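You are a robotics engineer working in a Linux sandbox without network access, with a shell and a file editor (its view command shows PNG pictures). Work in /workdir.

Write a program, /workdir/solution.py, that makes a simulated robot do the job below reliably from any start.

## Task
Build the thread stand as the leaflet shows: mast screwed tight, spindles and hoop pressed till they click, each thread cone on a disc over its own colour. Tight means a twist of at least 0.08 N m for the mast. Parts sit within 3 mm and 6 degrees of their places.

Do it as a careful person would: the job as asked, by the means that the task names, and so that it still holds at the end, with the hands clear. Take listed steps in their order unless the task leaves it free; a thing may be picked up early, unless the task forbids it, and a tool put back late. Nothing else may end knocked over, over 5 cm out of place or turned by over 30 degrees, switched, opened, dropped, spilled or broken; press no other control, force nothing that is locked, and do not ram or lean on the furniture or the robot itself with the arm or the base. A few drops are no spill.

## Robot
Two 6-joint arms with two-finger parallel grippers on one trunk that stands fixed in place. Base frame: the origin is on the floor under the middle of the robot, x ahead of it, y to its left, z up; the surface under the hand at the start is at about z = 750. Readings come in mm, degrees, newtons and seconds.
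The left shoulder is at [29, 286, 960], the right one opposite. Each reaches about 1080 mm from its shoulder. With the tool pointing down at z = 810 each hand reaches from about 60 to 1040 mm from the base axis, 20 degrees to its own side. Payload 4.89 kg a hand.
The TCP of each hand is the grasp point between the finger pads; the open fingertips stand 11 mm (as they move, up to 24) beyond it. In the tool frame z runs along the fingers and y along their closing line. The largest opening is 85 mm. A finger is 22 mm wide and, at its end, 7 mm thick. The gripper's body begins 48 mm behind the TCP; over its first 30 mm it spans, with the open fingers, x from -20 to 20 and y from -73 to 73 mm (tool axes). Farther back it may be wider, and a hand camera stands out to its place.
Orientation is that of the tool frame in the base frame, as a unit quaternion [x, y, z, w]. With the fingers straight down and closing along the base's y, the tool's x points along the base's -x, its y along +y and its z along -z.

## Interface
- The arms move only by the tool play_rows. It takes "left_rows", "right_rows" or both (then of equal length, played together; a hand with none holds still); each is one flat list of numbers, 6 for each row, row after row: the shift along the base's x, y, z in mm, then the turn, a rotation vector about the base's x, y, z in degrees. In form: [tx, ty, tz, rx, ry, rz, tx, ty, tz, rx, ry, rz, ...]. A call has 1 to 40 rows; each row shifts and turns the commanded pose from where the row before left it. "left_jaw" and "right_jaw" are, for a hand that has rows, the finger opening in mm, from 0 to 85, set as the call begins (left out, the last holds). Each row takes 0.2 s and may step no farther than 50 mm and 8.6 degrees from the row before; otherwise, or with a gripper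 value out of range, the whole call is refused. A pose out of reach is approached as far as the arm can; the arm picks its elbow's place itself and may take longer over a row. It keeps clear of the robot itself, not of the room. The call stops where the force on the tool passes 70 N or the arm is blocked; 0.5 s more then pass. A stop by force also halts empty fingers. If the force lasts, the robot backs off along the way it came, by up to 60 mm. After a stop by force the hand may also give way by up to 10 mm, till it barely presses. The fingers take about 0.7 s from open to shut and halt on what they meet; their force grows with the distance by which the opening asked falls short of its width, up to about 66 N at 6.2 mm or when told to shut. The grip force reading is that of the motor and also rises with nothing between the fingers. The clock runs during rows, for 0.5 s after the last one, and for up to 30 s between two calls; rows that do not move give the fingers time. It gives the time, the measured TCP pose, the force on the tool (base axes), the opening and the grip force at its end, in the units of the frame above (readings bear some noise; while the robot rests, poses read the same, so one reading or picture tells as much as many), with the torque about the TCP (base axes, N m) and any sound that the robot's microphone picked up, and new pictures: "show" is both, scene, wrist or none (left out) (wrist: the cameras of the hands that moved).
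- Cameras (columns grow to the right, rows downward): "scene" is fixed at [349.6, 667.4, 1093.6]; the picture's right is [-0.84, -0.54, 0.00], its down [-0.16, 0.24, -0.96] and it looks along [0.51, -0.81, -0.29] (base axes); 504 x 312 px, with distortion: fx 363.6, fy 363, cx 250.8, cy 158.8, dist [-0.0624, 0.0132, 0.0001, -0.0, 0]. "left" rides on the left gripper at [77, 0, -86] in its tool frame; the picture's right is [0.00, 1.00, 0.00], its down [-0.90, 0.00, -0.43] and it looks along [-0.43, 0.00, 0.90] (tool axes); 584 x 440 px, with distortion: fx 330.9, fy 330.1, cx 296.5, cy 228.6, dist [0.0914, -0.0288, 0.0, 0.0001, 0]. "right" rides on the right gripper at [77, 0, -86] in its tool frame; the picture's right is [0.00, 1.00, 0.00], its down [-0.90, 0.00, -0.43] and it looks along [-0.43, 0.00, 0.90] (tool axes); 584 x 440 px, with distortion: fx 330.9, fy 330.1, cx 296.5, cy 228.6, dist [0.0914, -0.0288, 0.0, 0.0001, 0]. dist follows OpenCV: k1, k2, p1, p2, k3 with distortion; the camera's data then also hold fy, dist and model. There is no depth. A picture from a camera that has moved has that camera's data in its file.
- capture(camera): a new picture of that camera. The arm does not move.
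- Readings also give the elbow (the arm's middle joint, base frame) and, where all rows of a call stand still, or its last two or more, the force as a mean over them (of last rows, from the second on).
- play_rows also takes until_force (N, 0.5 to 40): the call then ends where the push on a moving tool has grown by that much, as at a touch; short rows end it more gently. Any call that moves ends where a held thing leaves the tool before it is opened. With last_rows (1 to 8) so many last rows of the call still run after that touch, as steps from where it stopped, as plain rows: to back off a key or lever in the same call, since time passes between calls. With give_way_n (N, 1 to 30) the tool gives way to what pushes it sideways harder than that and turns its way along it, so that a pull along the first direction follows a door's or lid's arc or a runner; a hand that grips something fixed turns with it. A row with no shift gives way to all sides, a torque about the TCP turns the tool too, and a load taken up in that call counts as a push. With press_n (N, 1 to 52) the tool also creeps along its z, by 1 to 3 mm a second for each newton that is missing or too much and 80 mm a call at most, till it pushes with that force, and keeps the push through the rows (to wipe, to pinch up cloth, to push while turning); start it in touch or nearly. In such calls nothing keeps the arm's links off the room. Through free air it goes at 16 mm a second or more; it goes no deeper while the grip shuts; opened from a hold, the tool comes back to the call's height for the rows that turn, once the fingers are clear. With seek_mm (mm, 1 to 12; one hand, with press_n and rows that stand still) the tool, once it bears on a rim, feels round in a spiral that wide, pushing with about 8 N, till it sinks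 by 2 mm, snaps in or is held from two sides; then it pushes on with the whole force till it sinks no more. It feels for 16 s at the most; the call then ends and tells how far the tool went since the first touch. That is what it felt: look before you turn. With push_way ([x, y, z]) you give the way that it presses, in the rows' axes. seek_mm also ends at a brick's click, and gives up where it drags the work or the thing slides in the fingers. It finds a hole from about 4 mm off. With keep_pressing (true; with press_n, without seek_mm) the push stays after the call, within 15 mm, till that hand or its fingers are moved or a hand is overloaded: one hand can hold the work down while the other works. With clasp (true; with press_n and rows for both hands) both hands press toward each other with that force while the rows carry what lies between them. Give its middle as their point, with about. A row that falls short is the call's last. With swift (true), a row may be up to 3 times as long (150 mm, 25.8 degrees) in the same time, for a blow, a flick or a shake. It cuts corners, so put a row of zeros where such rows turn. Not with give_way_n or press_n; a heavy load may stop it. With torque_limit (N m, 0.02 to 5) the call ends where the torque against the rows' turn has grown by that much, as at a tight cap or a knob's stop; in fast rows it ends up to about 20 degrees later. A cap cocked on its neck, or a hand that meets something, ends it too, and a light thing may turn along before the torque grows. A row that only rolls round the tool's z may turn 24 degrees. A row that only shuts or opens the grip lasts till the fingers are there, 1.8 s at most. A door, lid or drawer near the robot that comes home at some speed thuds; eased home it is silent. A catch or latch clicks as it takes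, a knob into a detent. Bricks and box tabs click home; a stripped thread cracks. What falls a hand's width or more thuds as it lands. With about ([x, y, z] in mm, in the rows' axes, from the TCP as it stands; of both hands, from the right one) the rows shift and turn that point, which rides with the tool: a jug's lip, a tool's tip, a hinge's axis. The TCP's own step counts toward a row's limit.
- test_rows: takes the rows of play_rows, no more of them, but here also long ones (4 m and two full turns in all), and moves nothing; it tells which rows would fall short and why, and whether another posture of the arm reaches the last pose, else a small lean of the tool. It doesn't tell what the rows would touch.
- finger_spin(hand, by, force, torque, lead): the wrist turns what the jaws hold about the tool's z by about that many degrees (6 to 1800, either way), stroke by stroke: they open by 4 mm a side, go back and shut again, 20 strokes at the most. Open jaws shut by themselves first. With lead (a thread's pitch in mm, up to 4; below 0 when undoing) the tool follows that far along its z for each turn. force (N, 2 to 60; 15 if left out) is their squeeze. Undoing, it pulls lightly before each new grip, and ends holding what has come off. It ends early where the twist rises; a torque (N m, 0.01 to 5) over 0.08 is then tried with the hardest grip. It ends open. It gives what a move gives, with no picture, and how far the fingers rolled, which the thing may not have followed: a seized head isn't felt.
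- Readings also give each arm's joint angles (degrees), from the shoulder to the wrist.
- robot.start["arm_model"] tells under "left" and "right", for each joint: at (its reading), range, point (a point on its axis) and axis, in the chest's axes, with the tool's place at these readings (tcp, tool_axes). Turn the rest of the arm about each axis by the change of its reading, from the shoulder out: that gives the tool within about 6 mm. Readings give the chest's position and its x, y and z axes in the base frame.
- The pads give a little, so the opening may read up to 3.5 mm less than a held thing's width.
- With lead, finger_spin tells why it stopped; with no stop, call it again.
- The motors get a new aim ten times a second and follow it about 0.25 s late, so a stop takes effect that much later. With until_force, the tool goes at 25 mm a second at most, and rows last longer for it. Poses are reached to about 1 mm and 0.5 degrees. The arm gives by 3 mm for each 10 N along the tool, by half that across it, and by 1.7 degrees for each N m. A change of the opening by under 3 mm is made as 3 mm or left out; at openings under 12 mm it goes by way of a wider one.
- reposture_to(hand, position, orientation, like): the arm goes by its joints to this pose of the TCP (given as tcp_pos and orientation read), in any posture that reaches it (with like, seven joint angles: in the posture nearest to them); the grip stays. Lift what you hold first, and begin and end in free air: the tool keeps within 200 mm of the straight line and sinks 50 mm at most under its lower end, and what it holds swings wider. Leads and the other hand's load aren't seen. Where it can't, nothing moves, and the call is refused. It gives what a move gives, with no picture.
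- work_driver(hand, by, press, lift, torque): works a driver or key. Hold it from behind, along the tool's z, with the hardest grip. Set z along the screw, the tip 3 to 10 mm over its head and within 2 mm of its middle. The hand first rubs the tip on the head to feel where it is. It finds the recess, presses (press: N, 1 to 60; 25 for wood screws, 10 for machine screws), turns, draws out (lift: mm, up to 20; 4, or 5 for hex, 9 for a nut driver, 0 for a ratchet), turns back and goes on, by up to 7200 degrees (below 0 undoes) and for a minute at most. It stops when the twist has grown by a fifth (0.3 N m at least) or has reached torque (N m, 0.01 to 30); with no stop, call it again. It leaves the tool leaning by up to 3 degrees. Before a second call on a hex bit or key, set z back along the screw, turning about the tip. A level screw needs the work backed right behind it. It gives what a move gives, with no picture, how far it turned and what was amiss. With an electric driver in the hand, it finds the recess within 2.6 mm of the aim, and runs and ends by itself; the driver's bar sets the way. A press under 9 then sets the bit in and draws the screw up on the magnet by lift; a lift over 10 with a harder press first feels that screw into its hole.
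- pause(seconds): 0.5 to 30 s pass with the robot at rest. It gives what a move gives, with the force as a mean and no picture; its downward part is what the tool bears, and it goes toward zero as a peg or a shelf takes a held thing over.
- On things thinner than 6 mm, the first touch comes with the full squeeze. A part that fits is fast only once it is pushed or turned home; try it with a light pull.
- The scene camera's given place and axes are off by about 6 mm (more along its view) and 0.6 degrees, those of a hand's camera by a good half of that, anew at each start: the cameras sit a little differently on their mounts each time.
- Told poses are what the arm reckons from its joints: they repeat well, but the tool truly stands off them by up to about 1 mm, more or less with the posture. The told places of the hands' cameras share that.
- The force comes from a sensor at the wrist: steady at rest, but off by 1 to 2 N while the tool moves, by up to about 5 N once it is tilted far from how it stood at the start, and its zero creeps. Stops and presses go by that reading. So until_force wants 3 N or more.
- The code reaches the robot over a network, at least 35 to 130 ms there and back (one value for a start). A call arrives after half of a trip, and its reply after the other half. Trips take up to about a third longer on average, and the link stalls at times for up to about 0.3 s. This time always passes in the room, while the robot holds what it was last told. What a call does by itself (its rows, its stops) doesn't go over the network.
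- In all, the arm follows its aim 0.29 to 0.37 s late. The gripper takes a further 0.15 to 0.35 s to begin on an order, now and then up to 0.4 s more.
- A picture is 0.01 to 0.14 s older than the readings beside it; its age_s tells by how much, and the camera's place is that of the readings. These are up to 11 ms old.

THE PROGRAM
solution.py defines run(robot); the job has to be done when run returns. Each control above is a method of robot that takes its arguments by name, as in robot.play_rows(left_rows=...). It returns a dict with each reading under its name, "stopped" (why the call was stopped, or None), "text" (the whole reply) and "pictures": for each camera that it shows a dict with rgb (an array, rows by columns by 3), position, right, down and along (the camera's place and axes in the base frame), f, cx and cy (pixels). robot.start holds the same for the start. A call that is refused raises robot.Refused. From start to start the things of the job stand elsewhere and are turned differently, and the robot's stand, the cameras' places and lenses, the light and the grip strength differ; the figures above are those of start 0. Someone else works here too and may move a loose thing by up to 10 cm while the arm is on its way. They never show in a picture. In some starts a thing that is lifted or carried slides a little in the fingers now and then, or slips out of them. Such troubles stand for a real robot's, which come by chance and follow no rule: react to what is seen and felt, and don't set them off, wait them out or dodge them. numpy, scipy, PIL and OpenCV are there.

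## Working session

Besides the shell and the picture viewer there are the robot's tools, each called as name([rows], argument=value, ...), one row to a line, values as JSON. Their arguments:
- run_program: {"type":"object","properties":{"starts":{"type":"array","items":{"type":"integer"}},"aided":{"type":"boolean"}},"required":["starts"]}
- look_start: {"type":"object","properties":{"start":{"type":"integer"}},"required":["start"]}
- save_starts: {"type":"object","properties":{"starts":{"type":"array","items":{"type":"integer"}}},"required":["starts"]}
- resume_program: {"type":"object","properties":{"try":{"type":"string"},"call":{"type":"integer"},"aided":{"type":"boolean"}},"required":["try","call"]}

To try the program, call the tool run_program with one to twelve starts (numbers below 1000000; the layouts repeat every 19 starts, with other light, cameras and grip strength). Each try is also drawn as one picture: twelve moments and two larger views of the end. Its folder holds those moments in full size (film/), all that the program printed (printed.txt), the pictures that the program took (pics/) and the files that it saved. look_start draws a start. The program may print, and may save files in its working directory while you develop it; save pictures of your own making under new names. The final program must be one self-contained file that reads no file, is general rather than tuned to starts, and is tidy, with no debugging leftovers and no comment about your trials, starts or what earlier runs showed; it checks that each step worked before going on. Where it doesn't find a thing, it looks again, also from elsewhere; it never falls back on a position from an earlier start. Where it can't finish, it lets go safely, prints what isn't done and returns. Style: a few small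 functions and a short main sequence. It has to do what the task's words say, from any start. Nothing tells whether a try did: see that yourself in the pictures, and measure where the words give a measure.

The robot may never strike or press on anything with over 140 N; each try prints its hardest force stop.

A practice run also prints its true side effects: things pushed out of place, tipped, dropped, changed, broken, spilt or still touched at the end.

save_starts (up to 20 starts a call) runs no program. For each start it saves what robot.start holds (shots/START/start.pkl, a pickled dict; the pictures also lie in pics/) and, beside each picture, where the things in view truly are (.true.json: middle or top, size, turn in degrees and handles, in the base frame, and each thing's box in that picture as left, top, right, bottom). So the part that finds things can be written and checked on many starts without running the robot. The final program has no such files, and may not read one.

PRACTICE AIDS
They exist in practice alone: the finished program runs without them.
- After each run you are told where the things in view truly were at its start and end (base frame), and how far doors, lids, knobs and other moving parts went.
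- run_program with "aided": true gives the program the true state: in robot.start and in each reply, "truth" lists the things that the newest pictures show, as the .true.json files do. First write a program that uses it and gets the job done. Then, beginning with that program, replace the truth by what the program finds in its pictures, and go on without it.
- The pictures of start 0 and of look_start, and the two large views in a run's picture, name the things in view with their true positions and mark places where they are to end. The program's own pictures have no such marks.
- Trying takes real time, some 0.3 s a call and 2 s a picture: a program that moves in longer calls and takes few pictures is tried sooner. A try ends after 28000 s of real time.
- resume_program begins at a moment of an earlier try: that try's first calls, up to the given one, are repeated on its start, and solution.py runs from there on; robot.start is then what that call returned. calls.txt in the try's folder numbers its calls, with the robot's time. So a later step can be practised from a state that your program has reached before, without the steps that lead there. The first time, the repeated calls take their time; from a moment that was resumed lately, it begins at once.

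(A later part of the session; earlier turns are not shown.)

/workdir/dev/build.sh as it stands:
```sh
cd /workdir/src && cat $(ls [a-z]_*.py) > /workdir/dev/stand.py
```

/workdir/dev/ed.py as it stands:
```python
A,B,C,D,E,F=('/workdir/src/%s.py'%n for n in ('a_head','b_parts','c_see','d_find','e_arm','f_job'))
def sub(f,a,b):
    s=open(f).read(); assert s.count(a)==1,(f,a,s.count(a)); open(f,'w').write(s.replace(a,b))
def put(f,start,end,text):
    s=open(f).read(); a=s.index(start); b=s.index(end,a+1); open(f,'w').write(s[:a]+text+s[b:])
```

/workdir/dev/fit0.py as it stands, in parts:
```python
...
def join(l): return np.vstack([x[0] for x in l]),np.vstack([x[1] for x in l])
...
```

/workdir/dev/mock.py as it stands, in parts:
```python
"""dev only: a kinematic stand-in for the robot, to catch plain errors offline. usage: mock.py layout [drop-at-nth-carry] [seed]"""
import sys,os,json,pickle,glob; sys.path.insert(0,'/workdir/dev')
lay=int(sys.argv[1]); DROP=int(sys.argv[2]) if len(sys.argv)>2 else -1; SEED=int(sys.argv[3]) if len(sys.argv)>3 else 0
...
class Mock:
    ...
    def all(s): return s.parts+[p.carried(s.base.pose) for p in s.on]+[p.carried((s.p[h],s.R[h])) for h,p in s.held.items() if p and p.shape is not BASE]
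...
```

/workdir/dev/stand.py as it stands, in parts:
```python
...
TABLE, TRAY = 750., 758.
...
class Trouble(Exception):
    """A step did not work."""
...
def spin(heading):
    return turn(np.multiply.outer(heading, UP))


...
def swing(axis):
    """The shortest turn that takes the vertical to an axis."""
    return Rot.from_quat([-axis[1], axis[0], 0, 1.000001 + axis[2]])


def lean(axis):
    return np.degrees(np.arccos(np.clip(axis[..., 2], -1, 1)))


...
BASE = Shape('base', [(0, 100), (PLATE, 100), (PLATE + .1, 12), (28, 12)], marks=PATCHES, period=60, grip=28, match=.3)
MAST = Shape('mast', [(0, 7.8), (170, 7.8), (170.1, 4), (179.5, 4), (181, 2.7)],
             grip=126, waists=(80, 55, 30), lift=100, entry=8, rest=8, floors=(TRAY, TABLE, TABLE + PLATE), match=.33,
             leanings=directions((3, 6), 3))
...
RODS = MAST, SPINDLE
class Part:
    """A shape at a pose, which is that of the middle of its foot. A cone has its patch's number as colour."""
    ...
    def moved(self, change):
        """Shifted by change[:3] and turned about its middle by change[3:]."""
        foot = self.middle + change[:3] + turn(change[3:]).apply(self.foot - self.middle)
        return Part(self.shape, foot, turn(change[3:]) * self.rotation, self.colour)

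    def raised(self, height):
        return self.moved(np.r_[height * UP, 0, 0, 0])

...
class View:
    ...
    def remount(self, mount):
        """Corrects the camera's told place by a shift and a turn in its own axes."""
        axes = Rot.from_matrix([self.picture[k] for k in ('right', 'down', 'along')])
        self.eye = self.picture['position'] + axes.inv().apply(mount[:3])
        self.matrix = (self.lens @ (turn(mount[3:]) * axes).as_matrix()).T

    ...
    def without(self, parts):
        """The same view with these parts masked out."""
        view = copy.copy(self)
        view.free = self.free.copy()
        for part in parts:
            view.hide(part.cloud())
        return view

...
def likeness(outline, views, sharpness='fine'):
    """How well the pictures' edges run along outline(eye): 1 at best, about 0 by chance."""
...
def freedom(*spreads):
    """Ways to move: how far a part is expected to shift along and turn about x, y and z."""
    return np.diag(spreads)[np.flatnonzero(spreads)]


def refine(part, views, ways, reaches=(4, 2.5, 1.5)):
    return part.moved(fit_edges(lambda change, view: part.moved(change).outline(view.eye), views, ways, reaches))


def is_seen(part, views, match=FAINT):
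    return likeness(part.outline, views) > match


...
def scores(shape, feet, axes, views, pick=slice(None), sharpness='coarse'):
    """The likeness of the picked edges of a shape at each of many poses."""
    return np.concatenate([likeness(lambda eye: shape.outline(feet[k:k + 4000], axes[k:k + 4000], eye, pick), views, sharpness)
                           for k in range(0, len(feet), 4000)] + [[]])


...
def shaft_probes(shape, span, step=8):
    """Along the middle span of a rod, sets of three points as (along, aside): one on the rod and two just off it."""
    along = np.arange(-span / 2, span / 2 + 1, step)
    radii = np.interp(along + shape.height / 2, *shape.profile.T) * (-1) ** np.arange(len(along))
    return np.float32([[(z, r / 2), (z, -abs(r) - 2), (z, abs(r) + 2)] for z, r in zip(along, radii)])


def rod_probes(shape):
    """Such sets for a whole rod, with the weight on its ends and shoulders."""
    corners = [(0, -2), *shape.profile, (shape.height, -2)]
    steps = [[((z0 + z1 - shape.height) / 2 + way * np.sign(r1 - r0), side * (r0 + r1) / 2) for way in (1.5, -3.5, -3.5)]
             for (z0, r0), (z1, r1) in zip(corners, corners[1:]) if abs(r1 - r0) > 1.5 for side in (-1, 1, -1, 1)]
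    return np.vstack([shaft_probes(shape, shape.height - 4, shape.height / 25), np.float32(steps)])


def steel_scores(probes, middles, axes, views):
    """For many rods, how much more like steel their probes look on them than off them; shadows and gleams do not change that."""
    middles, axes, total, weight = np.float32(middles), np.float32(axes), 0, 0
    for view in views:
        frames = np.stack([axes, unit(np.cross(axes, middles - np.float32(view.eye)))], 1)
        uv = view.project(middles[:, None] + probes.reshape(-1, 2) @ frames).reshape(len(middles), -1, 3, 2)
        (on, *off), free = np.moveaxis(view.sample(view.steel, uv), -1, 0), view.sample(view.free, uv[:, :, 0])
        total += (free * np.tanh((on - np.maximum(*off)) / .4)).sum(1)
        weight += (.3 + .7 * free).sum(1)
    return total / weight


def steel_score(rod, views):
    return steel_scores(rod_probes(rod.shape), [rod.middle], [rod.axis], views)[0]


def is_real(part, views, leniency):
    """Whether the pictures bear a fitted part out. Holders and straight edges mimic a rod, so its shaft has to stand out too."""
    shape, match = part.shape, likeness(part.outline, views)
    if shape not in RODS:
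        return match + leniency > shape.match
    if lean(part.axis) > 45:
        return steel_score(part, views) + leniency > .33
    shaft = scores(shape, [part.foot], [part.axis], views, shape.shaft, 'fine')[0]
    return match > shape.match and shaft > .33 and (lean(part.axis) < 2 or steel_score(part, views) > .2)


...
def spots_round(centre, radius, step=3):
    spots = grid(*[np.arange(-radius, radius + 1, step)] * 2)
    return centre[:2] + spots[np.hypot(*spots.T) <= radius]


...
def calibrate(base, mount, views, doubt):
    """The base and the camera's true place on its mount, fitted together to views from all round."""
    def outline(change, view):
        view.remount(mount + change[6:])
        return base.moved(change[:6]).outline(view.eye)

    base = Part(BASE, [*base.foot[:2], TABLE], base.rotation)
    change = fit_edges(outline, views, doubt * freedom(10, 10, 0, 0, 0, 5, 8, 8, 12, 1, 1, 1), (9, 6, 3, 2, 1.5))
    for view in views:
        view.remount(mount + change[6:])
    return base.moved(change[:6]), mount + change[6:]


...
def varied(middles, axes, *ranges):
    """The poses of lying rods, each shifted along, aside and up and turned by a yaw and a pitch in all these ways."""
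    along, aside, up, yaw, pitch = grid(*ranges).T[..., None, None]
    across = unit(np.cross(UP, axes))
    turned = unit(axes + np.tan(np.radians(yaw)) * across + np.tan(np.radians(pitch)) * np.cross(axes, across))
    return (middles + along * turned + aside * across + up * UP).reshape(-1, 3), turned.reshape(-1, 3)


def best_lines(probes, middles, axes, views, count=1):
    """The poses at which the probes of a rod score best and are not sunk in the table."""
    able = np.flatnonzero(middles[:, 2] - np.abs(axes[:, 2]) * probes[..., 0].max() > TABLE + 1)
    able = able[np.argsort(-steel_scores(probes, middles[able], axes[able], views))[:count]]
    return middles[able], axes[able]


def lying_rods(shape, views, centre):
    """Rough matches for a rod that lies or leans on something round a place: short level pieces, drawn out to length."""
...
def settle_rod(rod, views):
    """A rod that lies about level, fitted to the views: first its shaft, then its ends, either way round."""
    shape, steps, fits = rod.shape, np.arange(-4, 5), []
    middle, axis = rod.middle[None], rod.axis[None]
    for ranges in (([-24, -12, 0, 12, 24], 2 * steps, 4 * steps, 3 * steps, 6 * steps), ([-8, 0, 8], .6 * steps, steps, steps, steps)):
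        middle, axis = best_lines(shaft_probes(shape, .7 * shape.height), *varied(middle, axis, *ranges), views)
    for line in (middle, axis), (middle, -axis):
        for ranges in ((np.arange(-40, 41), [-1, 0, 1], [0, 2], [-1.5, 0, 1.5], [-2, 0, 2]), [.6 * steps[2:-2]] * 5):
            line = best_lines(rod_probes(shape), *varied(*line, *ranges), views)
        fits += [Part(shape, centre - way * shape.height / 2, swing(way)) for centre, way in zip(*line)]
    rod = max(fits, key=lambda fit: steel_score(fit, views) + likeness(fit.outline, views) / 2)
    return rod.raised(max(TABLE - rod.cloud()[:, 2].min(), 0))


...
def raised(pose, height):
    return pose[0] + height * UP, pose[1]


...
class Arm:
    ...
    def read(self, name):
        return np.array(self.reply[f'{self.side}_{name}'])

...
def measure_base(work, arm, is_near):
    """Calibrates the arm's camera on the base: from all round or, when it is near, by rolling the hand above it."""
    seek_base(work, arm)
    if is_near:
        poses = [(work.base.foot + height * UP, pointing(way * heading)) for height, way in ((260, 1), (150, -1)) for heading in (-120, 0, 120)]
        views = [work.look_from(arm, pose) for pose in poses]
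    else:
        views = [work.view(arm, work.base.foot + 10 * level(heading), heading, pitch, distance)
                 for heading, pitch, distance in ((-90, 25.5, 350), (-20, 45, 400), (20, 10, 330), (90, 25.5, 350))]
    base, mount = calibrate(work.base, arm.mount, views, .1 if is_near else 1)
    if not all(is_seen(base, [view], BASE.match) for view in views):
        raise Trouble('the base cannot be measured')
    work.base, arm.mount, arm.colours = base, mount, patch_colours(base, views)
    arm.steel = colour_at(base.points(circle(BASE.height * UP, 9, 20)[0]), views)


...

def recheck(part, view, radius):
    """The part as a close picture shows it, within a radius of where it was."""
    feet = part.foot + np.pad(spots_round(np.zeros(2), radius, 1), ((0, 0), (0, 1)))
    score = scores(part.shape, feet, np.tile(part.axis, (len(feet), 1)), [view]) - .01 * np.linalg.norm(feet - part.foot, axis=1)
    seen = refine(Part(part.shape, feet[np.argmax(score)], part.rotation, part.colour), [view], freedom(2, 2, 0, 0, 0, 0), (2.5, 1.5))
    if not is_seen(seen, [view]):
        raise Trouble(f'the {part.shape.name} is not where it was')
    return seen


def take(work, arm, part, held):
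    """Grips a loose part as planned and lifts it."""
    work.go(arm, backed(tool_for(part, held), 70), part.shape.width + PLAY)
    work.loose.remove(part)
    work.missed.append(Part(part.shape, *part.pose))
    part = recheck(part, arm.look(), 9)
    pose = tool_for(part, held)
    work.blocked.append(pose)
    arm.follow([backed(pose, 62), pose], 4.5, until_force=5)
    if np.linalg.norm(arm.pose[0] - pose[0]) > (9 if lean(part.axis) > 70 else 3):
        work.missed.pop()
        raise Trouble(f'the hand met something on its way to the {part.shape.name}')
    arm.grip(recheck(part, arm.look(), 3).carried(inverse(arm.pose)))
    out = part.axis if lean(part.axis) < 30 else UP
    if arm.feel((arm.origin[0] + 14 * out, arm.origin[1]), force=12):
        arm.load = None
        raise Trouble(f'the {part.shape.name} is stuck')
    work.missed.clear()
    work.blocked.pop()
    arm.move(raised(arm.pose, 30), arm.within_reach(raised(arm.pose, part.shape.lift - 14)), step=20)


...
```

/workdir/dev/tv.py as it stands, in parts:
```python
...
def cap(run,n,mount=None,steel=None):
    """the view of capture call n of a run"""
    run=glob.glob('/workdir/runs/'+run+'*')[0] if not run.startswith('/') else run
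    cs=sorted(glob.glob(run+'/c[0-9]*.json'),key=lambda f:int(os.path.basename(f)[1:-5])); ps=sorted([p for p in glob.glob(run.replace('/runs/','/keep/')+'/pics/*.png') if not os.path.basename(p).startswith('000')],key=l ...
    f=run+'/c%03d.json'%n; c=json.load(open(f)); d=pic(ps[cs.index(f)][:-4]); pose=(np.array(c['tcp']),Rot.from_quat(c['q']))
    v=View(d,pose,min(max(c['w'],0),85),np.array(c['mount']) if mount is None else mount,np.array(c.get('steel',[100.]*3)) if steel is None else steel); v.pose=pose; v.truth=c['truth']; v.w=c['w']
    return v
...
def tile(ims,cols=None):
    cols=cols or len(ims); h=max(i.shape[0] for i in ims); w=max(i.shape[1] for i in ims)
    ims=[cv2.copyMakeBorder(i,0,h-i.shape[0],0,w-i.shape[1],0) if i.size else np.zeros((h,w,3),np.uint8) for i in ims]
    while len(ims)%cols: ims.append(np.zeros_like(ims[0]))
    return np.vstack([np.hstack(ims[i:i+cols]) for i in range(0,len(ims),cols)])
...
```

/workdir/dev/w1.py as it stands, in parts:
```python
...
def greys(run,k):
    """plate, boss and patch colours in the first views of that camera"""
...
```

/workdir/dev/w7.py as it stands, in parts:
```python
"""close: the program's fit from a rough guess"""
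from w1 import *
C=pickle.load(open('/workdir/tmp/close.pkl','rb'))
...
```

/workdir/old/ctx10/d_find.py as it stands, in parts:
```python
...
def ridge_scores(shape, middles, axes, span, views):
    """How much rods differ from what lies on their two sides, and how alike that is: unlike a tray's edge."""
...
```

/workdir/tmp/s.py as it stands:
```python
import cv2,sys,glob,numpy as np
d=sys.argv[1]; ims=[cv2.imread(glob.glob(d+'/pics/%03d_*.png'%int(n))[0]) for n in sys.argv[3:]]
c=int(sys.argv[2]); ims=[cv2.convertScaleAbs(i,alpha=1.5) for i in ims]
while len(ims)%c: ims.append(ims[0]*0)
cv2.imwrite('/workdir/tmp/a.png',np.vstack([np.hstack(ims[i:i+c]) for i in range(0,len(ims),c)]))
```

View /workdir/tmp/a.png

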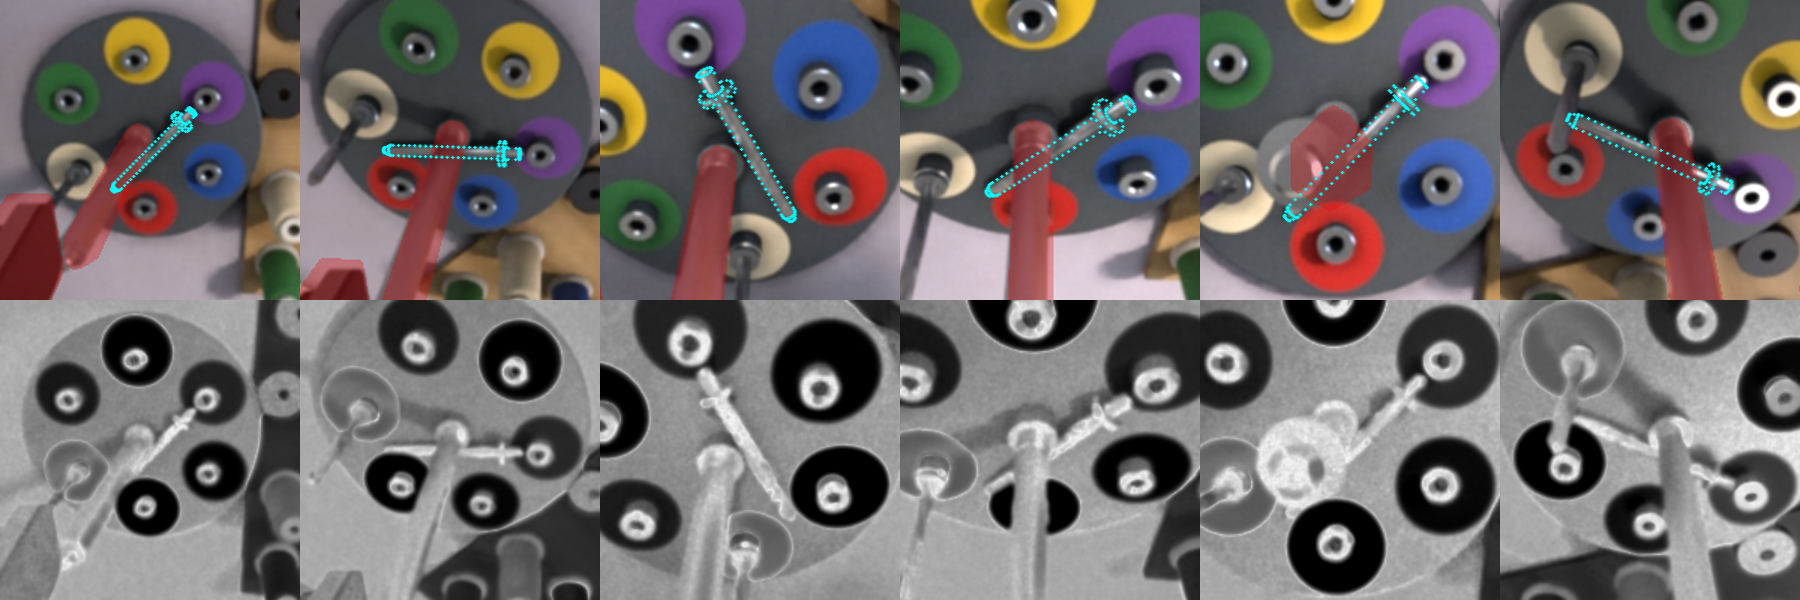

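```bash
cd /workdir; cat > tmp/e.py <<'E'
import sys; sys.path.insert(0,'/workdir/dev')
from ed import *
put(D,"    for line in (middle, axis), (middle, -axis):","    return rod.raised(max(TABLE",'''    for shift, way in itertools.product((-27, 0, 27), (1, -1)):
        line = middle + shift * axis, way * axis
        for ranges in ((np.arange(-13, 14), [-1, 0, 1], [0, 2], [-1.5, 0, 1.5], [-2, 0, 2]), [[-.7, 0, .7]] * 5):
            line = best_lines(rod_probes(shape), *varied(*line, *ranges), views)
        fits += [refine(Part(shape, m - a * shape.height / 2, swing(a)), views, freedom(1, 1, 1, 2, 2, 2), (2, 1.5)) for m, a in zip(*line)]
    rod = max(fits, key=lambda fit: steel_score(fit, views) + likeness(fit.outline, views), default=rod)
''')
sub(D,"        return steel_score(part, views) + leniency > .33","        return steel_score(part, views) + leniency > .33")
put(F,"def recheck(","def take(",'''def recheck(part, view, radius):
    """The part as a close picture shows it, within a radius of where it was."""
    shifts = np.pad(spots_round(np.zeros(2), radius, 1), ((0, 0), (0, 1)))
    axes = np.tile(part.axis, (len(shifts), 1))
    score = scores(part.shape, part.foot + shifts, axes, [view]) - .01 * np.linalg.norm(shifts, axis=1)
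    if part.shape in RODS and lean(part.axis) > 45:
        score += steel_scores(rod_probes(part.shape), part.middle + shifts, axes, [view])
    seen = refine(part.moved(np.r_[shifts[np.argmax(score)], 0, 0, 0]), [view], freedom(2, 2, 0, 0, 0, 0), (2.5, 1.5))
    if score.max() < .4 and not is_seen(seen, [view]):
        raise Trouble(f'the {part.shape.name} is not where it was')
    return seen


''')
sub(D,"def steel_scores(probes, middles, axes, views):","def steel_scores(probes, middles, axes, views):")
sub(D,".reshape(len(middles), -1, 3, 2)",".reshape(-1, *probes.shape)")
E
python3 tmp/e.py; sh dev/build.sh; dev/two dev/w7.py; cat dev/mock.py | head -70; cat dev/t3.py
```

```text
BAD 14 [0.1 0.5 1.4 5.4 0.  0.5 1.5 5.5] 0.80
BAD 46 [1.2 0.2 3.  1.  0.6 0.2 3.4 1. ] 0.41
2 [0.57 0.33 0.84 1.71 0.54 0.31 0.87 1.75 0.71] [3.19 1.26 2.87 4.8  3.23 1.33 2.5  5.04 0.92] [0.42 0.49 0.49] 52
BAD 25 [3.5 2.  3.8 0.5 3.4 2.  3.9 1.2] 0.77
1 [0.52 0.32 0.99 1.61 0.43 0.3  0.97 1.5  0.76] [1.85 1.32 2.53 3.5  1.82 1.2  3.22 3.53 0.91] [0.51 0.61 0.61] 54
"""dev only: a kinematic stand-in for the robot, to catch plain errors offline. usage: mock.py layout [drop-at-nth-carry] [seed]"""
import sys,os,json,pickle,glob; sys.path.insert(0,'/workdir/dev')
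lay=int(sys.argv[1]); DROP=int(sys.argv[2]) if len(sys.argv)>2 else -1; SEED=int(sys.argv[3]) if len(sys.argv)>3 else 0
os.makedirs('/workdir/tmp/m%d_%d_%d'%(lay,DROP,SEED),exist_ok=True); os.chdir('/workdir/tmp/m%d_%d_%d'%(lay,DROP,SEED))
import numpy as np, cv2, harness; cv2.setNumThreads(1)
from stand import *
rng=np.random.default_rng(SEED)
NAMES=['green','cream','red','blue','purple','yellow']; COL=[(45,110,55),(200,190,165),(165,40,40),(35,80,165),(100,45,135),(190,160,35)]
class Mock:
    class Refused(Exception): pass
    def __init__(s):
        st=pickle.load(open('/workdir/shots/%d/start.pkl'%lay,'rb')); T={}
        for f in glob.glob('/workdir/shots/%d/pics/*.true.json'%lay):
            d=json.load(open(f)); d=d if isinstance(d,list) else [v for v in d.values() if isinstance(v,list)][0]
            for t in d: T[t['name'],tuple(t['centre'])]=t
        s.parts=[]
        for t in T.values():
            c=np.array(t['centre'])
            if 'base' in t['name']: s.base=Part(BASE,[*c[:2],750],spin(t['yaw']))
            elif 'spindle' in t['name']: s.parts+=[Part(SPINDLE,[c[0]+d,c[1],762]) for d in (0,55)]
            else:
                sh=DISC if 'disc' in t['name'] else CONE; ax=UP
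                if t['tilt']: ax=turn(t['tilt']*level((185. if t['tilt']>80 else 170. if sh is CONE or c[1]>250 else 0.)+(180 if t['tilt']>80 else 0))).apply(UP)
                s.parts.append(Part(sh,c-ax*sh.height/2,swing(ax),None if sh is DISC else NAMES.index(t['name'].split()[0])))
        m=np.mean([p.foot for p in s.parts if p.shape is SPINDLE],0); l=np.median([p.foot for p in s.parts if p.shape in(DISC,CONE)],0)
        s.parts+=[Part(MAST,[m[0]+92.5,m[1],758]),Part(HOOP,[m[0]-150+rng.uniform(-20,20),m[1]+rng.uniform(-80,85),758],spin(rng.uniform(0,120)))]
        s.trays=[(m[0]-200,m[0]+125,m[1]-95,m[1]+95),(l[0]-150,l[0]+150,l[1]-100,l[1]+100)]
        s.p={h:np.array(st[h+'_tcp_pos'],float) for h in('left','right')}; s.R={h:Rot.from_quat(st[h+'_orientation']) for h in s.p}; s.w={h:85. for h in s.p}; s.ask=dict(s.w)
        s.held={h:None for h in s.p}; s.t=0; s.on=[]; s.carries=0; s.st=st; s.minroom=99
        s.start={**st,**s.reply()}; s.arm={h:Arm(s,h) for h in s.p}
    def all(s): return s.parts+[p.carried(s.base.pose) for p in s.on]+[p.carried((s.p[h],s.R[h])) for h,p in s.held.items() if p and p.shape is not BASE]
    def reply(s,stopped=None,text=''):
        r={'clock':s.t,'stopped':stopped,'text':text+('stopped: '+stopped if stopped else '')}
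        for h in s.p: r.update({h+'_tcp_pos':s.p[h].round(1).tolist(),h+'_orientation':s.R[h].as_quat().tolist(),h+'_ft_force':[0,0,0],h+'_moment':[0,0,0],h+'_grip_width':s.w[h],h+'_finger_force':50. if s.held[h] else 0})
        return r
    def seat(s,p):
        l=p.carried(inverse(s.base.pose)); z={MAST:36,HOOP:199.5,SPINDLE:22,DISC:31,CONE:41}.get(p.shape)
        for c in ([np.zeros(3)] if p.shape in(MAST,HOOP) else SOCKETS):
            if np.hypot(*(l.foot-c)[:2])<2.5 and lean(l.axis)<8: return Part(p.shape,c+z*UP,spin(heading_of(l.rotation*pointing(0))),p.colour)
    def floor(s,p):
        return 764.5 if np.hypot(*(p.middle-s.base.foot)[:2])<100 else 758 if any(a<p.middle[0]<b and c<p.middle[1]<d for a,b,c,d in s.trays) else 750
    def jaw(s,h,w):
        pose=s.p[h],s.R[h]; s.ask[h]=w
        if s.held[h] and w>s.w[h]:
            p=s.held[h].carried(pose); s.held[h]=None
            if any(s.held.values()): pass
            elif p.shape is BASE: s.base=Part(BASE,[*p.foot[:2],750],spin(heading_of(p.rotation*pointing(0))))
            elif s.seat(p): s.on.append(s.seat(p))
            else: s.parts.append(p.moved(np.r_[0,0,s.floor(p)-p.cloud()[:,2].min(),0,0,0]) if p.shape is not SPINDLE or lean(p.axis)>20 else p); harness.say('MOCK set down',harness.P(p))
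        elif not s.held[h] and w<s.w[h]:
            for p in s.parts+[s.base]+[q.carried((s.p[k],s.R[k])) for k,q in s.held.items() if q]:
                l=p.carried(inverse(pose)); q=l.points(np.outer(np.arange(15 if p is s.base else 0,p.shape.height+.1),UP))
                ok=(np.abs(q[:,0])<11)&(np.abs(q[:,1])<s.w[h]/2)&(q[:,2]<fingertip(p.shape.width))&(q[:,2]>-12)
                if ok.sum()>2 and w<p.shape.width<s.w[h]:
                    s.held[h]=l.moved(np.r_[0,-q[ok,1].mean(),0,0,0,0]); s.w[h]=float(p.shape.width)
                    if p is not s.base: s.parts=[x for x in s.parts if x is not p]; s.carries+=1; s.dropat=rng.uniform(1,6)+s.t if s.carries==DROP else 1e9
                    return
        if not s.held[h]: s.w[h]=max(w,16.) if any(p.shape is MAST for p in s.on) and np.linalg.norm(s.p[h]-s.base.foot-190*UP)<10 and w>0 else w
    def play_rows(s,seek_mm=None,until_force=None,press_n=None,about=None,push_way=None,torque_limit=None,**kw):
        h='left' if 'left_rows' in kw else 'right'; rows=np.reshape(kw[h+'_rows'],(-1,6))
        if len(rows)>40 or np.linalg.norm(rows[:,:3],axis=1).max()>50 or np.linalg.norm(rows[:,3:],axis=1).max()>8.6: raise s.Refused('rows')
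        if h+'_jaw' in kw: s.jaw(h,kw[h+'_jaw'])
        s.t+=.5
        if press_n: return s.reply(text='heard: snap' if press_n>20 else '')
        if until_force and s.w[h]==0 and not s.held[h]: return s.reply('touch')
        a=None if about is None else s.R[h].inv().apply(about)
        for r in rows:
            s.t+=.2; R=turn(r[3:])*s.R[h]; p=s.p[h]+r[:3]
            if a is not None: p=p+s.R[h].apply(a)-R.apply(a)
            st=np.linalg.norm(s.arm[h].wrist(p,R)[0]-s.arm[h].shoulder)
from tv import *
import re,pickle
class R: start=pickle.load(open('/workdir/shots/0/start.pkl','rb'))
def surveys(pat):
    for f in sorted(glob.glob('/workdir/runs/%s/log.txt'%pat)):
        run=f.split('/')[-2]; N=[]; done=set()
        for l in open(f):
            m=re.search(r'#(\d+) picture',l)
            if m: N.append(int(m.group(1)))
            m=re.match(r'calibrate base\[(.*?)\] l0 h(-?\d+)',l)
            if m: base=Part(BASE,np.array(m.group(1).split(),float),spin(float(m.group(2)))); cal=N[-4:]
            m=re.match(r'find_parts (disc|mast)',l)
            if m and m.group(1) not in done: done.add(m.group(1)); yield run,m.group(1),N[-3:],base,cal
def err(p,V):
    T=[t for v in V for t in v.truth if p.shape.name in t['name'].split()[-1]]
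    if not T: return np.zeros(3),0
    t=min(T,key=lambda t:np.linalg.norm(t['centre']-p.middle)); return p.middle-t['centre'],t['tilt']
if __name__=='__main__':
  for run,kind,N,base,cal in list(surveys(os.environ.get('RUNS','01[034]*')))[int(sys.argv[1])::2]:
    V=[cap(run,n) for n in N]; col=patch_colours(base,[cap(run,n,V[0].picture is None or None) for n in cal]); known=[]; t=time.time(); out=''
    for sh,n in ((DISC,6),(CONE,6)) if kind=='disc' else ((MAST,1),(SPINDLE,6),(HOOP,1)):
        if sh.name not in sys.argv[2:]: continue
        w=Work(R); w.base=base; w.loose=list(known); a=w.arms[0]; a.colours=col; find_parts(w,a,sh,w.masked(V) if sh in RODS else V,base.foot+[-60,235 if kind=='disc' else -225,0]); F=w.loose[len(known):]; known+=F
        out+=' %s %d m%.2f'%(sh.name,len(F),min([likeness(p.outline,V) for p in F]+[1]))+(' r%.2f'%min([ridge_scores(sh,[p.middle],[p.axis],.7*sh.height,V)[0] for p in F]+[1]) if sh in RODS else '')
        for p in F:
            e,tl=err(p,V)
            if (np.linalg.norm(e)>2.5 and not 45<np.linalg.norm(e)<65) or lean(p.axis)>1 or tl>2: out+=' [e%s l%.0f true%d m%.2f]'%(e.round(1),lean(p.axis),tl,likeness(p.outline,V))
    if out: print(run[4:],int(run[9:])%19,out,'%.0fs'%(time.time()-t))
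```

```bash
cd /workdir; python3 - <<'E'
s=open('dev/t3.py').read()
s=s.replace("V=[cap(run,n) for n in N];","V=[cap(run,n,steel=greys(run,n)['boss']) for n in N];").replace("from tv import *","from w1 import *")
s=s.replace("(' r%.2f'%min([ridge_scores(sh,[p.middle],[p.axis],.7*sh.height,V)[0] for p in F]+[1])","(' r'+' '.join('%.2f'%steel_score(p,V) for p in F)")
open('dev/t3.py','w').write(s)
E
RUNS='03[67]*' dev/two dev/t3.py mast spindle | cut -c1-150
cat > tmp/t.py <<'E'
from w1 import *
for run,N,c,st in (('037_start187',[181,183,185],[831,-120,750],[[806.1,-252.3,762],[861.3,-251.8,762]]),('036_start178',[210,212,214],[760,40,750],[])):
    g=greys(run,N[0]); V=[cap(run,k,steel=g['boss']) for k in N]; tall=[Part(SPINDLE,p) for p in st]+[Part(MAST,[*t['centre'][:2],778]) for t in V[0].truth if 'base' in t['name']]
    print([t['centre'] for v in V for t in v.truth if t['name']=='spindle'][:6])
    V=[v.without(tall) for v in V]; print([(p.middle.round().tolist(),round(float(steel_scores(shaft_probes(SPINDLE,71),[p.middle],[p.axis],V)[0]),2)) for p in lying_rods(SPINDLE,V,np.array(c))])
E
dev/py tmp/t.py; grep -n "found" runs/037_start187/log.txt | tail -3 | cut -c1-120;  grep -c "find_parts" runs/037_start187/log.txt
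```

```text
start171 0  mast 1 m0.44 r-0.02 spindle 6 m0.41 r0.41 0.30 0.27 0.43 0.32 0.51 4s
start172 1  mast 1 m0.55 r-0.10 spindle 6 m0.35 r0.49 0.22 0.30 0.22 0.39 0.33 4s
start173 2  mast 1 m0.45 r-0.04 spindle 6 m0.38 r0.24 0.25 0.49 0.31 0.22 0.47 4s
start174 3  mast 1 m0.50 r-0.07 spindle 6 m0.41 r0.23 0.23 0.40 0.55 0.31 0.48 5s
start175 4  mast 1 m0.49 r-0.02 spindle 6 m0.35 r0.34 0.29 0.37 0.43 0.50 0.51 5s
start176 5  mast 1 m0.40 r-0.06 spindle 6 m0.35 r0.42 0.40 0.46 0.45 0.56 0.51 4s
start177 6  mast 1 m0.40 r0.02 spindle 6 m0.35 r0.28 0.39 0.49 0.31 0.41 0.23 4s
start178 7  mast 1 m0.49 r-0.07 spindle 6 m0.48 r0.56 0.42 0.31 0.32 0.30 0.49 4s
start180 9  mast 1 m0.43 r-0.03 spindle 6 m0.36 r0.38 0.32 0.34 0.48 0.55 0.32 4s
start181 10  mast 1 m0.46 r0.01 spindle 6 m0.37 r0.35 0.53 0.48 0.31 0.36 0.47 4s
start182 11  mast 1 m0.46 r0.01 spindle 6 m0.41 r0.36 0.36 0.37 0.44 0.56 0.53 4s
start183 12  mast 1 m0.42 r-0.01 spindle 6 m0.37 r0.45 0.43 0.55 0.52 0.56 0.57 4s
start184 13  mast 1 m0.44 r0.00 spindle 6 m0.42 r0.29 0.17 0.34 0.49 0.48 0.41 4s
start185 14  mast 1 m0.41 r-0.21 [e[0. 0. 0.] l1 true0 m0.41] spindle 5 m0.26 r0.04 0.10 0.12 0.10 0.22 [e[ 2.8 -2.7  0. ] l0 true0 m0.37] 10s
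start186 15  mast 1 m0.41 r0.00 spindle 6 m0.34 r0.40 0.40 0.39 0.53 0.47 0.54 4s
start187 16  mast 1 m0.38 r-0.13 spindle 6 m0.38 r0.23 0.25 0.59 0.31 0.37 0.46 4s
start188 17  mast 1 m0.45 r-0.02 spindle 6 m0.42 r0.26 0.38 0.26 0.24 0.48 0.44 4s
start189 18  mast 1 m0.40 r-0.02 spindle 6 m0.36 r0.27 0.44 0.42 0.56 0.48 0.55 4s
[[736.0, 73.0, 817.0], [683.0, 38.0, 817.0], [805.0, -253.0, 813.0], [736.0, 73.0, 817.0], [683.0, 38.0, 817.0], [805.0, -253.0, 813.0]]
63:found hoop[ 683.6 -308.3  758.0] l0 h8 m0.68
262:found spindle[ 806.1 -252.3  762.0] l0 h-0 err[1.1 0.7 0.0] m0.43[0.44, 0.36, 0.4]
263:found spindle[ 861.3 -251.8  762.0] l0 h0 err[56.3  1.2  0.0] m0.40[0.46, 0.21, 0.43]
12Traceback (most recent call last):
  File "/workdir/tmp/t.py", line 5, in <module>
    V=[v.without(tall) for v in V]; print([(p.middle.round().tolist(),round(float(steel_scores(shaft_probes(SPINDLE,71),[p.middle],[p.axis],V)[0]),2)) for p in lying_rods(SPINDLE,V,np.array(c))])
                                                                                  ~~~~~~~~~~~~^^^^^^^^^^^^^^^^^^^^^^^^^^^^^^^^^^^^^^^^^^^^^^^^
TypeError: steel_scores() missing 1 required positional argument: 'views'
```

```bash
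cd /workdir; grep -nE "calibrate|check_base|found (mast|spin)|PRINT|recheck" runs/037_start185/log.txt | head -32 | cut -c1-210; sed -i 's/steel_scores(shaft_probes(SPINDLE,71),\[p.middle\],\[p.axis\],V)/S.steel_scores(shaft_probes(SPINDLE,71),[p.middle],[p.axis],V)/' tmp/t.py; dev/py tmp/t.py
```

```text
4:check_base True base[894.9 -86.0 750.0] l0 h23 err[ 7.9 -3.0  0.0] m0.87 
13:calibrate base[890.5 -86.3 750.0] l0 h21 err[ 3.5 -3.3  0.0] [3.6, -3.01, 3.44, 0.13, 0.51, -1.87] m0.51 m0.87 m0.90 m0.42 
17:check_base True base[883.5 -80.5 750.0] l0 h22 err[-3.5  2.5  0.0] m0.87 
26:calibrate base[885.9 -82.3 750.0] l0 h23 err[-1.1  0.7  0.0] [-2.67, 0.54, -0.65, 0.25, -0.11, 0.22] m0.89 m0.87 m0.82 m0.89 
54:found mast[1041.1 -377.1  748.7] l1 h0 m0.41[0.24, 0.06, 0.04]
56:found spindle[ 808.8 -250.7  762.0] l0 h0 err[ 2.8 -2.7  0.0] m0.37[0.38, 0.18, 0.44]
57:found spindle[ 862.9 -249.5  762.0] l0 h0 err[56.9 -1.5  0.0] m0.30[0.19, 0.18, 0.33]
58:found spindle[ 864.2 -346.7  762.0] l0 h-0 err[53.2  1.3  0.0] m0.28[0.2, 0.15, 0.38]
59:found spindle[ 809.2 -300.1  762.0] l0 h0 err[ 1.2 -2.1  0.0] m0.28[0.24, 0.15, 0.11]
60:found spindle[ 862.9 -297.9  762.0] l0 h0 err[54.9  0.1  0.0] m0.26[0.15, 0.12, 0.39]
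123:found spindle[ 809.5 -348.5  768.8] l0 h0 err[-1.7 -0.4  6.8] m0.41[0.49, 0.15, 0.42]
127:check_base True base[886.5 -80.8 750.0] l0 h21 err[-0.5  2.2  0.0] m0.79 
135:check_base True base[691.3 -79.5 750.0] l0 h25 err[ 4.3 -2.5  0.0] m0.87 
139:check_base True base[686.0 -76.1 750.0] l0 h27 err[-1.0  0.9  0.0] m0.87 
152:calibrate base[685.9 -76.0 750.0] l0 h27 err[-1.1  1.0  0.0] [-2.94, 1.04, -0.58, 0.16, -0.18, 0.22] m0.91 m0.91 m0.87 m0.86 m0.91 m0.91 
156:check_base True base[690.7 -79.3 750.0] l0 h25 err[ 3.7 -2.3  0.0] m0.88 
169:calibrate base[686.3 -77.3 750.0] l0 h25 err[-0.7 -0.3  0.0] [3.54, -3.09, -0.03, -0.43, 0.78, -1.84] m0.91 m0.92 m0.90 m0.88 m0.92 m0.90 
173:recheck mast[1039.0 -373.9  748.7] l1 h0 d[-2.0  3.2] m0.31 
176:recheck mast[1036.7 -373.0  748.7] l1 h0 d[-2.4  0.8] m0.33 
178:PRINT Trouble: the fingers did not get hold of the mast.
183:check_base True base[686.1 -81.1 750.0] l0 h25 err[-0.9 -4.1  0.0] m0.87 
190:found mast[ 931.2 -295.8  758.0] l0 h0 m0.38[0.33, 0.16, 0.25]
195:recheck mast[ 928.7 -292.3  758.0] l0 h0 d[-2.5  3.5] m0.59 
198:recheck mast[ 928.8 -292.5  758.0] l0 h0 d[ 0.1 -0.2] m0.58 
207:check_base True base[686.2 -76.6 750.0] l0 h25 err[-0.8  0.4  0.0] m0.84 
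228:recheck spindle[ 805.6 -248.0  762.0] l0 h0 err[-0.4  0.0  0.0] d[-3.2  2.7] m0.70 
231:recheck spindle[ 805.8 -248.1  762.0] l0 h0 err[-0.2 -0.1  0.0] d[ 0.2 -0.1] m0.66 
240:check_base True base[683.9 -77.1 750.0] l0 h25 err[-3.1 -0.1  0.0] m0.75 
254:recheck spindle[ 860.8 -246.1  762.0] l0 h0 err[52.8 51.9  0.0] d[-2.1  3.3] m0.55 
257:recheck spindle[ 861.0 -246.5  762.0] l0 h0 err[53.0 51.5  0.0] d[ 0.2 -0.4] m0.58 
267:PRINT Trouble: the spindle slipped out of the fingers.
272:check_base True base[686.0 -81.4 750.0] l0 h25 err[-1.0 -4.4  0.0] m0.79 
[[736.0, 73.0, 817.0], [683.0, 38.0, 817.0], [805.0, -253.0, 813.0], [736.0, 73.0, 817.0], [683.0, 38.0, 817.0], [805.0, -253.0, 813.0]]
[([955.0, -122.0, 766.0], 0.51), ([717.0, -305.0, 760.0], 0.6), ([698.0, -245.0, 768.0], 0.57), ([743.0, -292.0, 767.0], 0.52), ([655.0, -249.0, 767.0], 0.44)]Traceback (most recent call last):
  File "/workdir/tmp/t.py", line 3, in <module>
    g=greys(run,N[0]); V=[cap(run,k,steel=g['boss']) for k in N]; tall=[Part(SPINDLE,p) for p in st]+[Part(MAST,[*t['centre'][:2],778]) for t in V[0].truth if 'base' in t['name']]
  File "/workdir/dev/w1.py", line 37, in greys
    side,N=side_of(run,k)
           ~~~~~~~^^^^^^^
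  File "/workdir/dev/w1.py", line 33, in side_of
    return M[k],[n for n in M if M[n]==M[k]]
           ~^^^
KeyError: 210
```

```bash
cd /workdir; grep -h "^calibrate" runs/0[23]*/log.txt | python3 -c "
import sys,re
R=[]
for l in sys.stdin:
    m=[float(x) for x in re.findall(r' m(-?\d\.\d+)',l)]; R.append((min(m),len(m)))
R.sort(); print(len(R),R[:14])"
cat > tmp/t.py <<'E'
from w1 import *
import re
def cases(pat):
  for f in sorted(glob.glob('/workdir/keep/%s'%pat)):
    run=f.split('/')[-1]; N=[]; n=0
    for l in open('/workdir/runs/%s/log.txt'%run):
        if l.endswith('picture\n'): N.append(int(l.split()[0][1:]))
        m=re.match(r'(check_base True|calibrate) base\[(.*?)\] l0 h(-?\d+)',l)
        if m:
            b=Part(BASE,np.array(m[2].split(),float),spin(float(m[3])))
            if m[1]=='calibrate':
                yield run,N[-4:],first,b; n+=1
                if n==2: break
            else: first=b
rng=np.random.default_rng(1); fe=S.fit_edges
for run,N,first,b in list(cases('037*'))[int(sys.argv[1])::2]:
    V=[cap(run,k,np.zeros(6)) for k in N]; out=''
    for extra in (0,1,2):
        m0=np.r_[rng.normal(0,3,3),rng.normal(0,.4,3)]*(extra>0); f=first.moved(np.r_[rng.normal(0,2.5,2),0,0,0,rng.normal(0,1)]*(extra>0))
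        for R in ((9,6,3,2,1.5),(18,12,9,6,3,2,1.5)):
            S.fit_edges=lambda o,v,w,r:fe(o,v,w,R)
            for v in V: v.remount(m0)
            bb,m=calibrate(f,m0,V,1); out+=' %.2f'%min(likeness(bb.outline,[v]) for v in V)
        out+=' |'
    print(run[9:],N[0],out,m.round(1))
E
dev/two tmp/t.py
```

```text
250 [(0.42, 4), (0.46, 4), (0.63, 4), (0.63, 4), (0.64, 4), (0.64, 4), (0.64, 4), (0.64, 4), (0.64, 4), (0.65, 4), (0.65, 4), (0.65, 4), (0.65, 4), (0.65, 4)]
180 5  0.79 0.79 | 0.79 0.79 | 0.26 0.79 | [ 2.5  0.8 -5.4 -0.1 -0.2 -0.3]
181 5  0.80 0.80 | 0.80 0.80 | 0.80 0.80 | [-1.6 -2.5  1.6 -0.1 -0.2  0.3]
182 5  0.84 0.84 | 0.84 0.84 | 0.84 0.84 | [ 1.2  0.2  0.8 -0.2  0.2 -0.4]
183 5  0.85 0.85 | 0.85 0.85 | 0.85 0.85 | [ 0.4  1.5  4.8 -0.2 -0.5  0.5]
184 5  0.87 0.87 | 0.87 0.87 | 0.87 0.87 | [ 4.4  1.1 -1.7  0.2  0.2 -0.3]
185 5  0.44 0.85 | 0.39 0.85 | 0.85 0.85 | [-1.  -3.3  0.2 -0.4 -0.4  0.3]
186 5  0.85 0.85 | 0.85 0.85 | 0.85 0.85 | [ 1.1  0.   1.5 -0.2  0.   0.2]
187 5  0.77 0.77 | 0.77 0.77 | 0.77 0.77 | [ 2.6 -0.5  0.9 -0.2  0.2 -0.3]
188 5  0.78 0.78 | 0.78 0.78 | 0.78 0.78 | [-0.2 -1.1  7.8  0.1 -0.2  0.2]
189 5  0.81 0.81 | 0.81 0.81 | 0.81 0.81 | [ 2.2  1.7 -8.6 -0.2  0.5 -0. ]
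180 16  0.84 0.84 | 0.84 0.84 | 0.84 0.84 | [ 1.  -2.7 -3.3 -0.  -0.1  0. ]
181 16  0.87 0.87 | 0.87 0.87 | 0.87 0.87 | [-3.3  0.1  1.5  0.2 -0.   0.1]
182 16  0.77 0.77 | 0.77 0.77 | 0.77 0.77 | [ 2.8  1.1 -4.   0.3  0.1 -0.4]
183 16  0.84 0.84 | 0.84 0.84 | 0.84 0.84 | [ 3.  -1.2  1.2  0.7 -0.2  0.1]
184 16  0.86 0.86 | 0.86 0.86 | 0.86 0.86 | [ 2.2  2.6 -2.4  0.2  0.3  0. ]
185 16  0.82 0.82 | 0.82 0.82 | 0.82 0.82 | [-2.6  0.5 -0.7  0.2 -0.1  0.2]
186 16  0.85 0.85 | 0.85 0.85 | 0.85 0.85 | [-0.4 -0.3 -4.7  0.5  0.2 -0.3]
187 16  0.86 0.86 | 0.86 0.86 | 0.85 0.86 | [ 4.9  0.6 -9.3  0.6 -0.1  0.3]
188 16  0.85 0.85 | 0.85 0.85 | 0.85 0.85 | [ 4.2 -0.8 -5.7  0.1  0.1 -0.5]
189 16  0.78 0.78 | 0.79 0.79 | 0.79 0.79 | [ 6.1 -0.2  4.1 -0.2  0.   0.4]
```

```bash
cd /workdir; cat > tmp/e.py <<'E'
import sys; sys.path.insert(0,'/workdir/dev')
from ed import *
sub(D,"(9, 6, 3, 2, 1.5))","(18, 12, 9, 6, 3, 2, 1.5))")
sub(F,"all(is_seen(base, [view], BASE.match) for view in views)","all(is_seen(base, [view], .55) for view in views)")
sub(D,"(lean(part.axis) < 2 or steel_score(part, views) > .2)","(lean(part.axis) < 2 or shape is MAST or steel_score(part, views) > .15)")
E
python3 tmp/e.py; sh dev/build.sh; sed -n 70,140p dev/mock.py | cut -c1-220; for s in 180 184 188; do grep -B1 -A3 "^fit_load n1" runs/037_start$s/log.txt | grep -A1 "^fit_load" | grep "play" | cut -c1-110 | head -8; done
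```

```text
            st=np.linalg.norm(s.arm[h].wrist(p,R)[0]-s.arm[h].shoulder)
            if st>815: return s.reply('out of reach')
            c=s.held[h] and s.held[h].carried((p,R))
            if c and c.shape is not BASE and until_force:
                low=(s.seat(c).foot[2]+750-c.foot[2]) if s.seat(c) else s.floor(c)-c.cloud()[:,2].min()
                if r[2]<0 and low>0: s.p[h]=p+low*UP; return s.reply('touch')
                if r[2]>0 and c.shape is MAST and s.seat(c): return s.reply('touch')
            s.p[h],s.R[h]=p,R
            if c and c.shape is BASE: s.base=c
            if c and c.shape is not BASE and s.t>s.dropat and not s.seat(c):
                s.held[h]=None; s.w[h]=s.ask[h]; ax=UP if c.shape in(DISC,HOOP) else level(rng.uniform(0,360))
                q=Part(c.shape,c.middle-ax*c.shape.height/2+[*rng.normal(0,25,2),0],swing(ax),c.colour); q=q.moved(np.r_[0,0,s.floor(q)-q.cloud()[:,2].min(),0,0,0]); s.parts.append(q)
                harness.say('MOCK dropped',harness.P(q),q.axis); return s.reply('the held thing left the tool')
            cl=np.vstack([x.cloud() for x in s.parts+[q.carried(s.base.pose) for q in s.on]])
            room=s.arm[h].room(p[None],Rot.concatenate([R]),s.w[h],cl)[0]
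            if room<1.5 and s.w[h]>0: harness.say('MOCK room',room)
        return s.reply()
    def finger_spin(s,hand,**kw):
        s.on=[p if p.shape is not MAST else Part(MAST,28*UP) for p in s.on]; s.w[hand]=24.; return s.reply('the twist at the wrist rose to the torque asked for')
    def capture(s,camera):
        h=camera; R=s.R[h]; al=unit(np.array([-.43,0,.903])); ax=R.apply([[0,1,0],np.cross(al,[0,1,0]),al]); eye=s.p[h]+R.apply([77,0,-86])
        im=np.zeros((880,1168,3),np.uint8); im[:]=(125,120,140)
        def poly(P,c):
            q=(P-eye)@ax.T
            if q[:,2].min()>10: cv2.fillConvexPoly(im,cv2.convexHull(np.int32(((q[:,:2]/q[:,2:]*331+[292,220]+.5)*2-.5)*16)),c,cv2.LINE_8,4)
        for a,b,c,d in s.trays:
            for x,y in grid(np.linspace(a,b,6)[:-1],np.linspace(c,d,6)[:-1]): poly(grid([x,x+(b-a)/5],[y,y+(d-c)/5],[758]),(160,125,80))
        def solid(p,cols):
            pr=p.shape.profile; segs=list(enumerate(zip(pr,pr[1:]))); hh=(eye-p.foot)@p.axis
            for k,((z0,r0),(z1,r1)) in sorted(segs,key=lambda e:-abs((e[1][0][0]+e[1][1][0])/2-hh)):
                if z1-z0<.5: continue
                A,B=(p.points(circle(z*UP,r,48)[0]) for z,r in((z0,r0),(z1,r1))); c=np.array(cols[min(k,len(cols)-1)],float)
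                poly(np.vstack([A,B]),(c*.8).tolist()); poly(B if hh>z1 else A if hh<z0 else A[:1],c.tolist())
                if p.shape is BASE and k==0:
                    for (P,_),c in zip(PATCHES,COL): poly(p.points(P),c)
            if p.shape in(DISC,CONE) and hh>p.shape.height: poly(p.points(circle(p.shape.height*UP,4.7,24)[0]),(10,10,10))
        solid(s.base,[(60,66,72),0,(150,150,150)])
        for p in sorted(s.all(),key=lambda p:(p.shape is not DISC,-np.linalg.norm(p.middle-eye))):
            if p.shape is HOOP:
                I,O=(p.points(circle(4.2*UP,r,48)[0]) for r in(62.2,65.4))
                for k in range(48): poly(np.array([I[k],I[k-1],O[k],O[k-1]]),(190,190,190))
                for a in(0.,120.,240.): poly(p.points(spin(a).apply(grid([10,63],[-1.8,1.8],[4.2]))),(190,190,190))
            solid(p,{DISC:[(45,45,48)],HOOP:[(45,45,48)],CONE:[(200,200,200),0,COL[p.colour or 0],COL[p.colour or 0],(200,200,200)]}.get(p.shape,[(115,110,105)]))
        for b in hand_boxes(s.w[h])[:8]: poly(s.p[h]+R.apply(lattice([b])),(30,30,30))
        im=np.clip(cv2.resize(im,(584,440),interpolation=cv2.INTER_AREA)+rng.normal(0,2,(440,584,3)),0,255).astype(np.uint8)
        if os.environ.get('PICS'): cv2.imwrite('%03d.png'%(harness.STATE['n']+1),im[:,:,::-1])
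        return {'pictures':{h:dict(rgb=im,position=eye+ax.T@[1,-2,4],right=ax[0],down=ax[1],along=ax[2],f=331,fy=331,cx=292,cy=220,dist=np.zeros(5))}}
m=Mock(); n=len(m.parts); harness.run(m)
ok=len(m.on)==20 and all(np.linalg.norm(p.foot[:2]-SOCKETS[p.colour][:2])<1 for p in m.on if p.shape is CONE)
print('layout',lay,DROP,SEED,'parts',n,'mounted',len(m.on),'OK' if ok else 'FAIL','sim %.0f'%m.t,'tight',sum('MOCK room' in l for l in open('log.txt')))
  #83 t220 r play rows=19 [731.8  14.0 944.5] h1 l8 F [ 0.2 -0.2 -0.8] Mz -0.02 w 16.1 36.8 
  #107 t420 r play rows=24 [729.7  77.7 885.2] h-38 l0 F [ 0.6 -0.4 -0.1] Mz -0.01 w 7.9 36.5 
  #187 t616 r play rows=13 [785.9  50.4 885.5] h-10 l0 F [ 0.0 -0.4  0.4] Mz -0.02 w 7.9 36.9 
  #215 t679 r play rows=18 [675.8  41.2 885.8] h23 l0 F [-0.2 -0.1  0.6] Mz -0.01 w 7.9 36.8 
  #243 t736 r play rows=12 [791.2 -15.4 886.7] h21 l0 F [-0.2 -0.6  0.4] Mz 0.0 w 7.9 36.8 
  #271 t794 r play rows=19 [680.7 -22.3 886.5] h-10 l0 F [-0.3 -0.5  0.2] Mz -0.01 w 7.9 37.1 
  #83 t226 r play rows=19 [675.6 -93.3 944.8] h-5 l0 F [ 1.6 -1.0  0.8] Mz 0.0 w 16.0 38.9 
  #128 t472 r play rows=14 [678.8 -29.1 885.6] h42 l0 F [ 0.8 -1.5  0.7] Mz -0.01 w 8.0 39.0 
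  #220 t698 r play rows=13 [730.9 -67.1 886.4] h-19 l0 F [ 1.3 -1.3  0.8] Mz -0.01 w 8.0 38.4 
  #246 t749 r play rows=19 [ 616.6 -120.9  885.8] h-20 l0 F [ 1.1 -1.1  1.1] Mz -0.02 w 8.0 39.0 
  #263 t785 r play rows=18 [ 726.3 -129.9  886.2] h10 l0 F [ 0.4 -1.3  1.1] Mz -0.02 w 8.0 38.6 
  #290 t844 r play rows=25 [ 669.8 -158.2  886.4] h42 l0 F [ 0.3 -1.4  1.4] Mz -0.03 w 8.0 39.3 
  #83 t222 r play rows=14 [687.3 -80.0 945.4] h1 l0 F [ 0.1  0.2 -0.2] Mz 0.02 w 15.9 61.4 
  #107 t427 r play rows=20 [691.4 -16.9 885.9] h-46 l0 F [0.6 0.5 0.6] Mz 0.01 w 8.1 61.7 
  #125 t468 r play rows=16 [633.7 -45.6 886.5] h14 l0 F [0.1 0.9 0.9] Mz 0.01 w 8.1 61.9 
```

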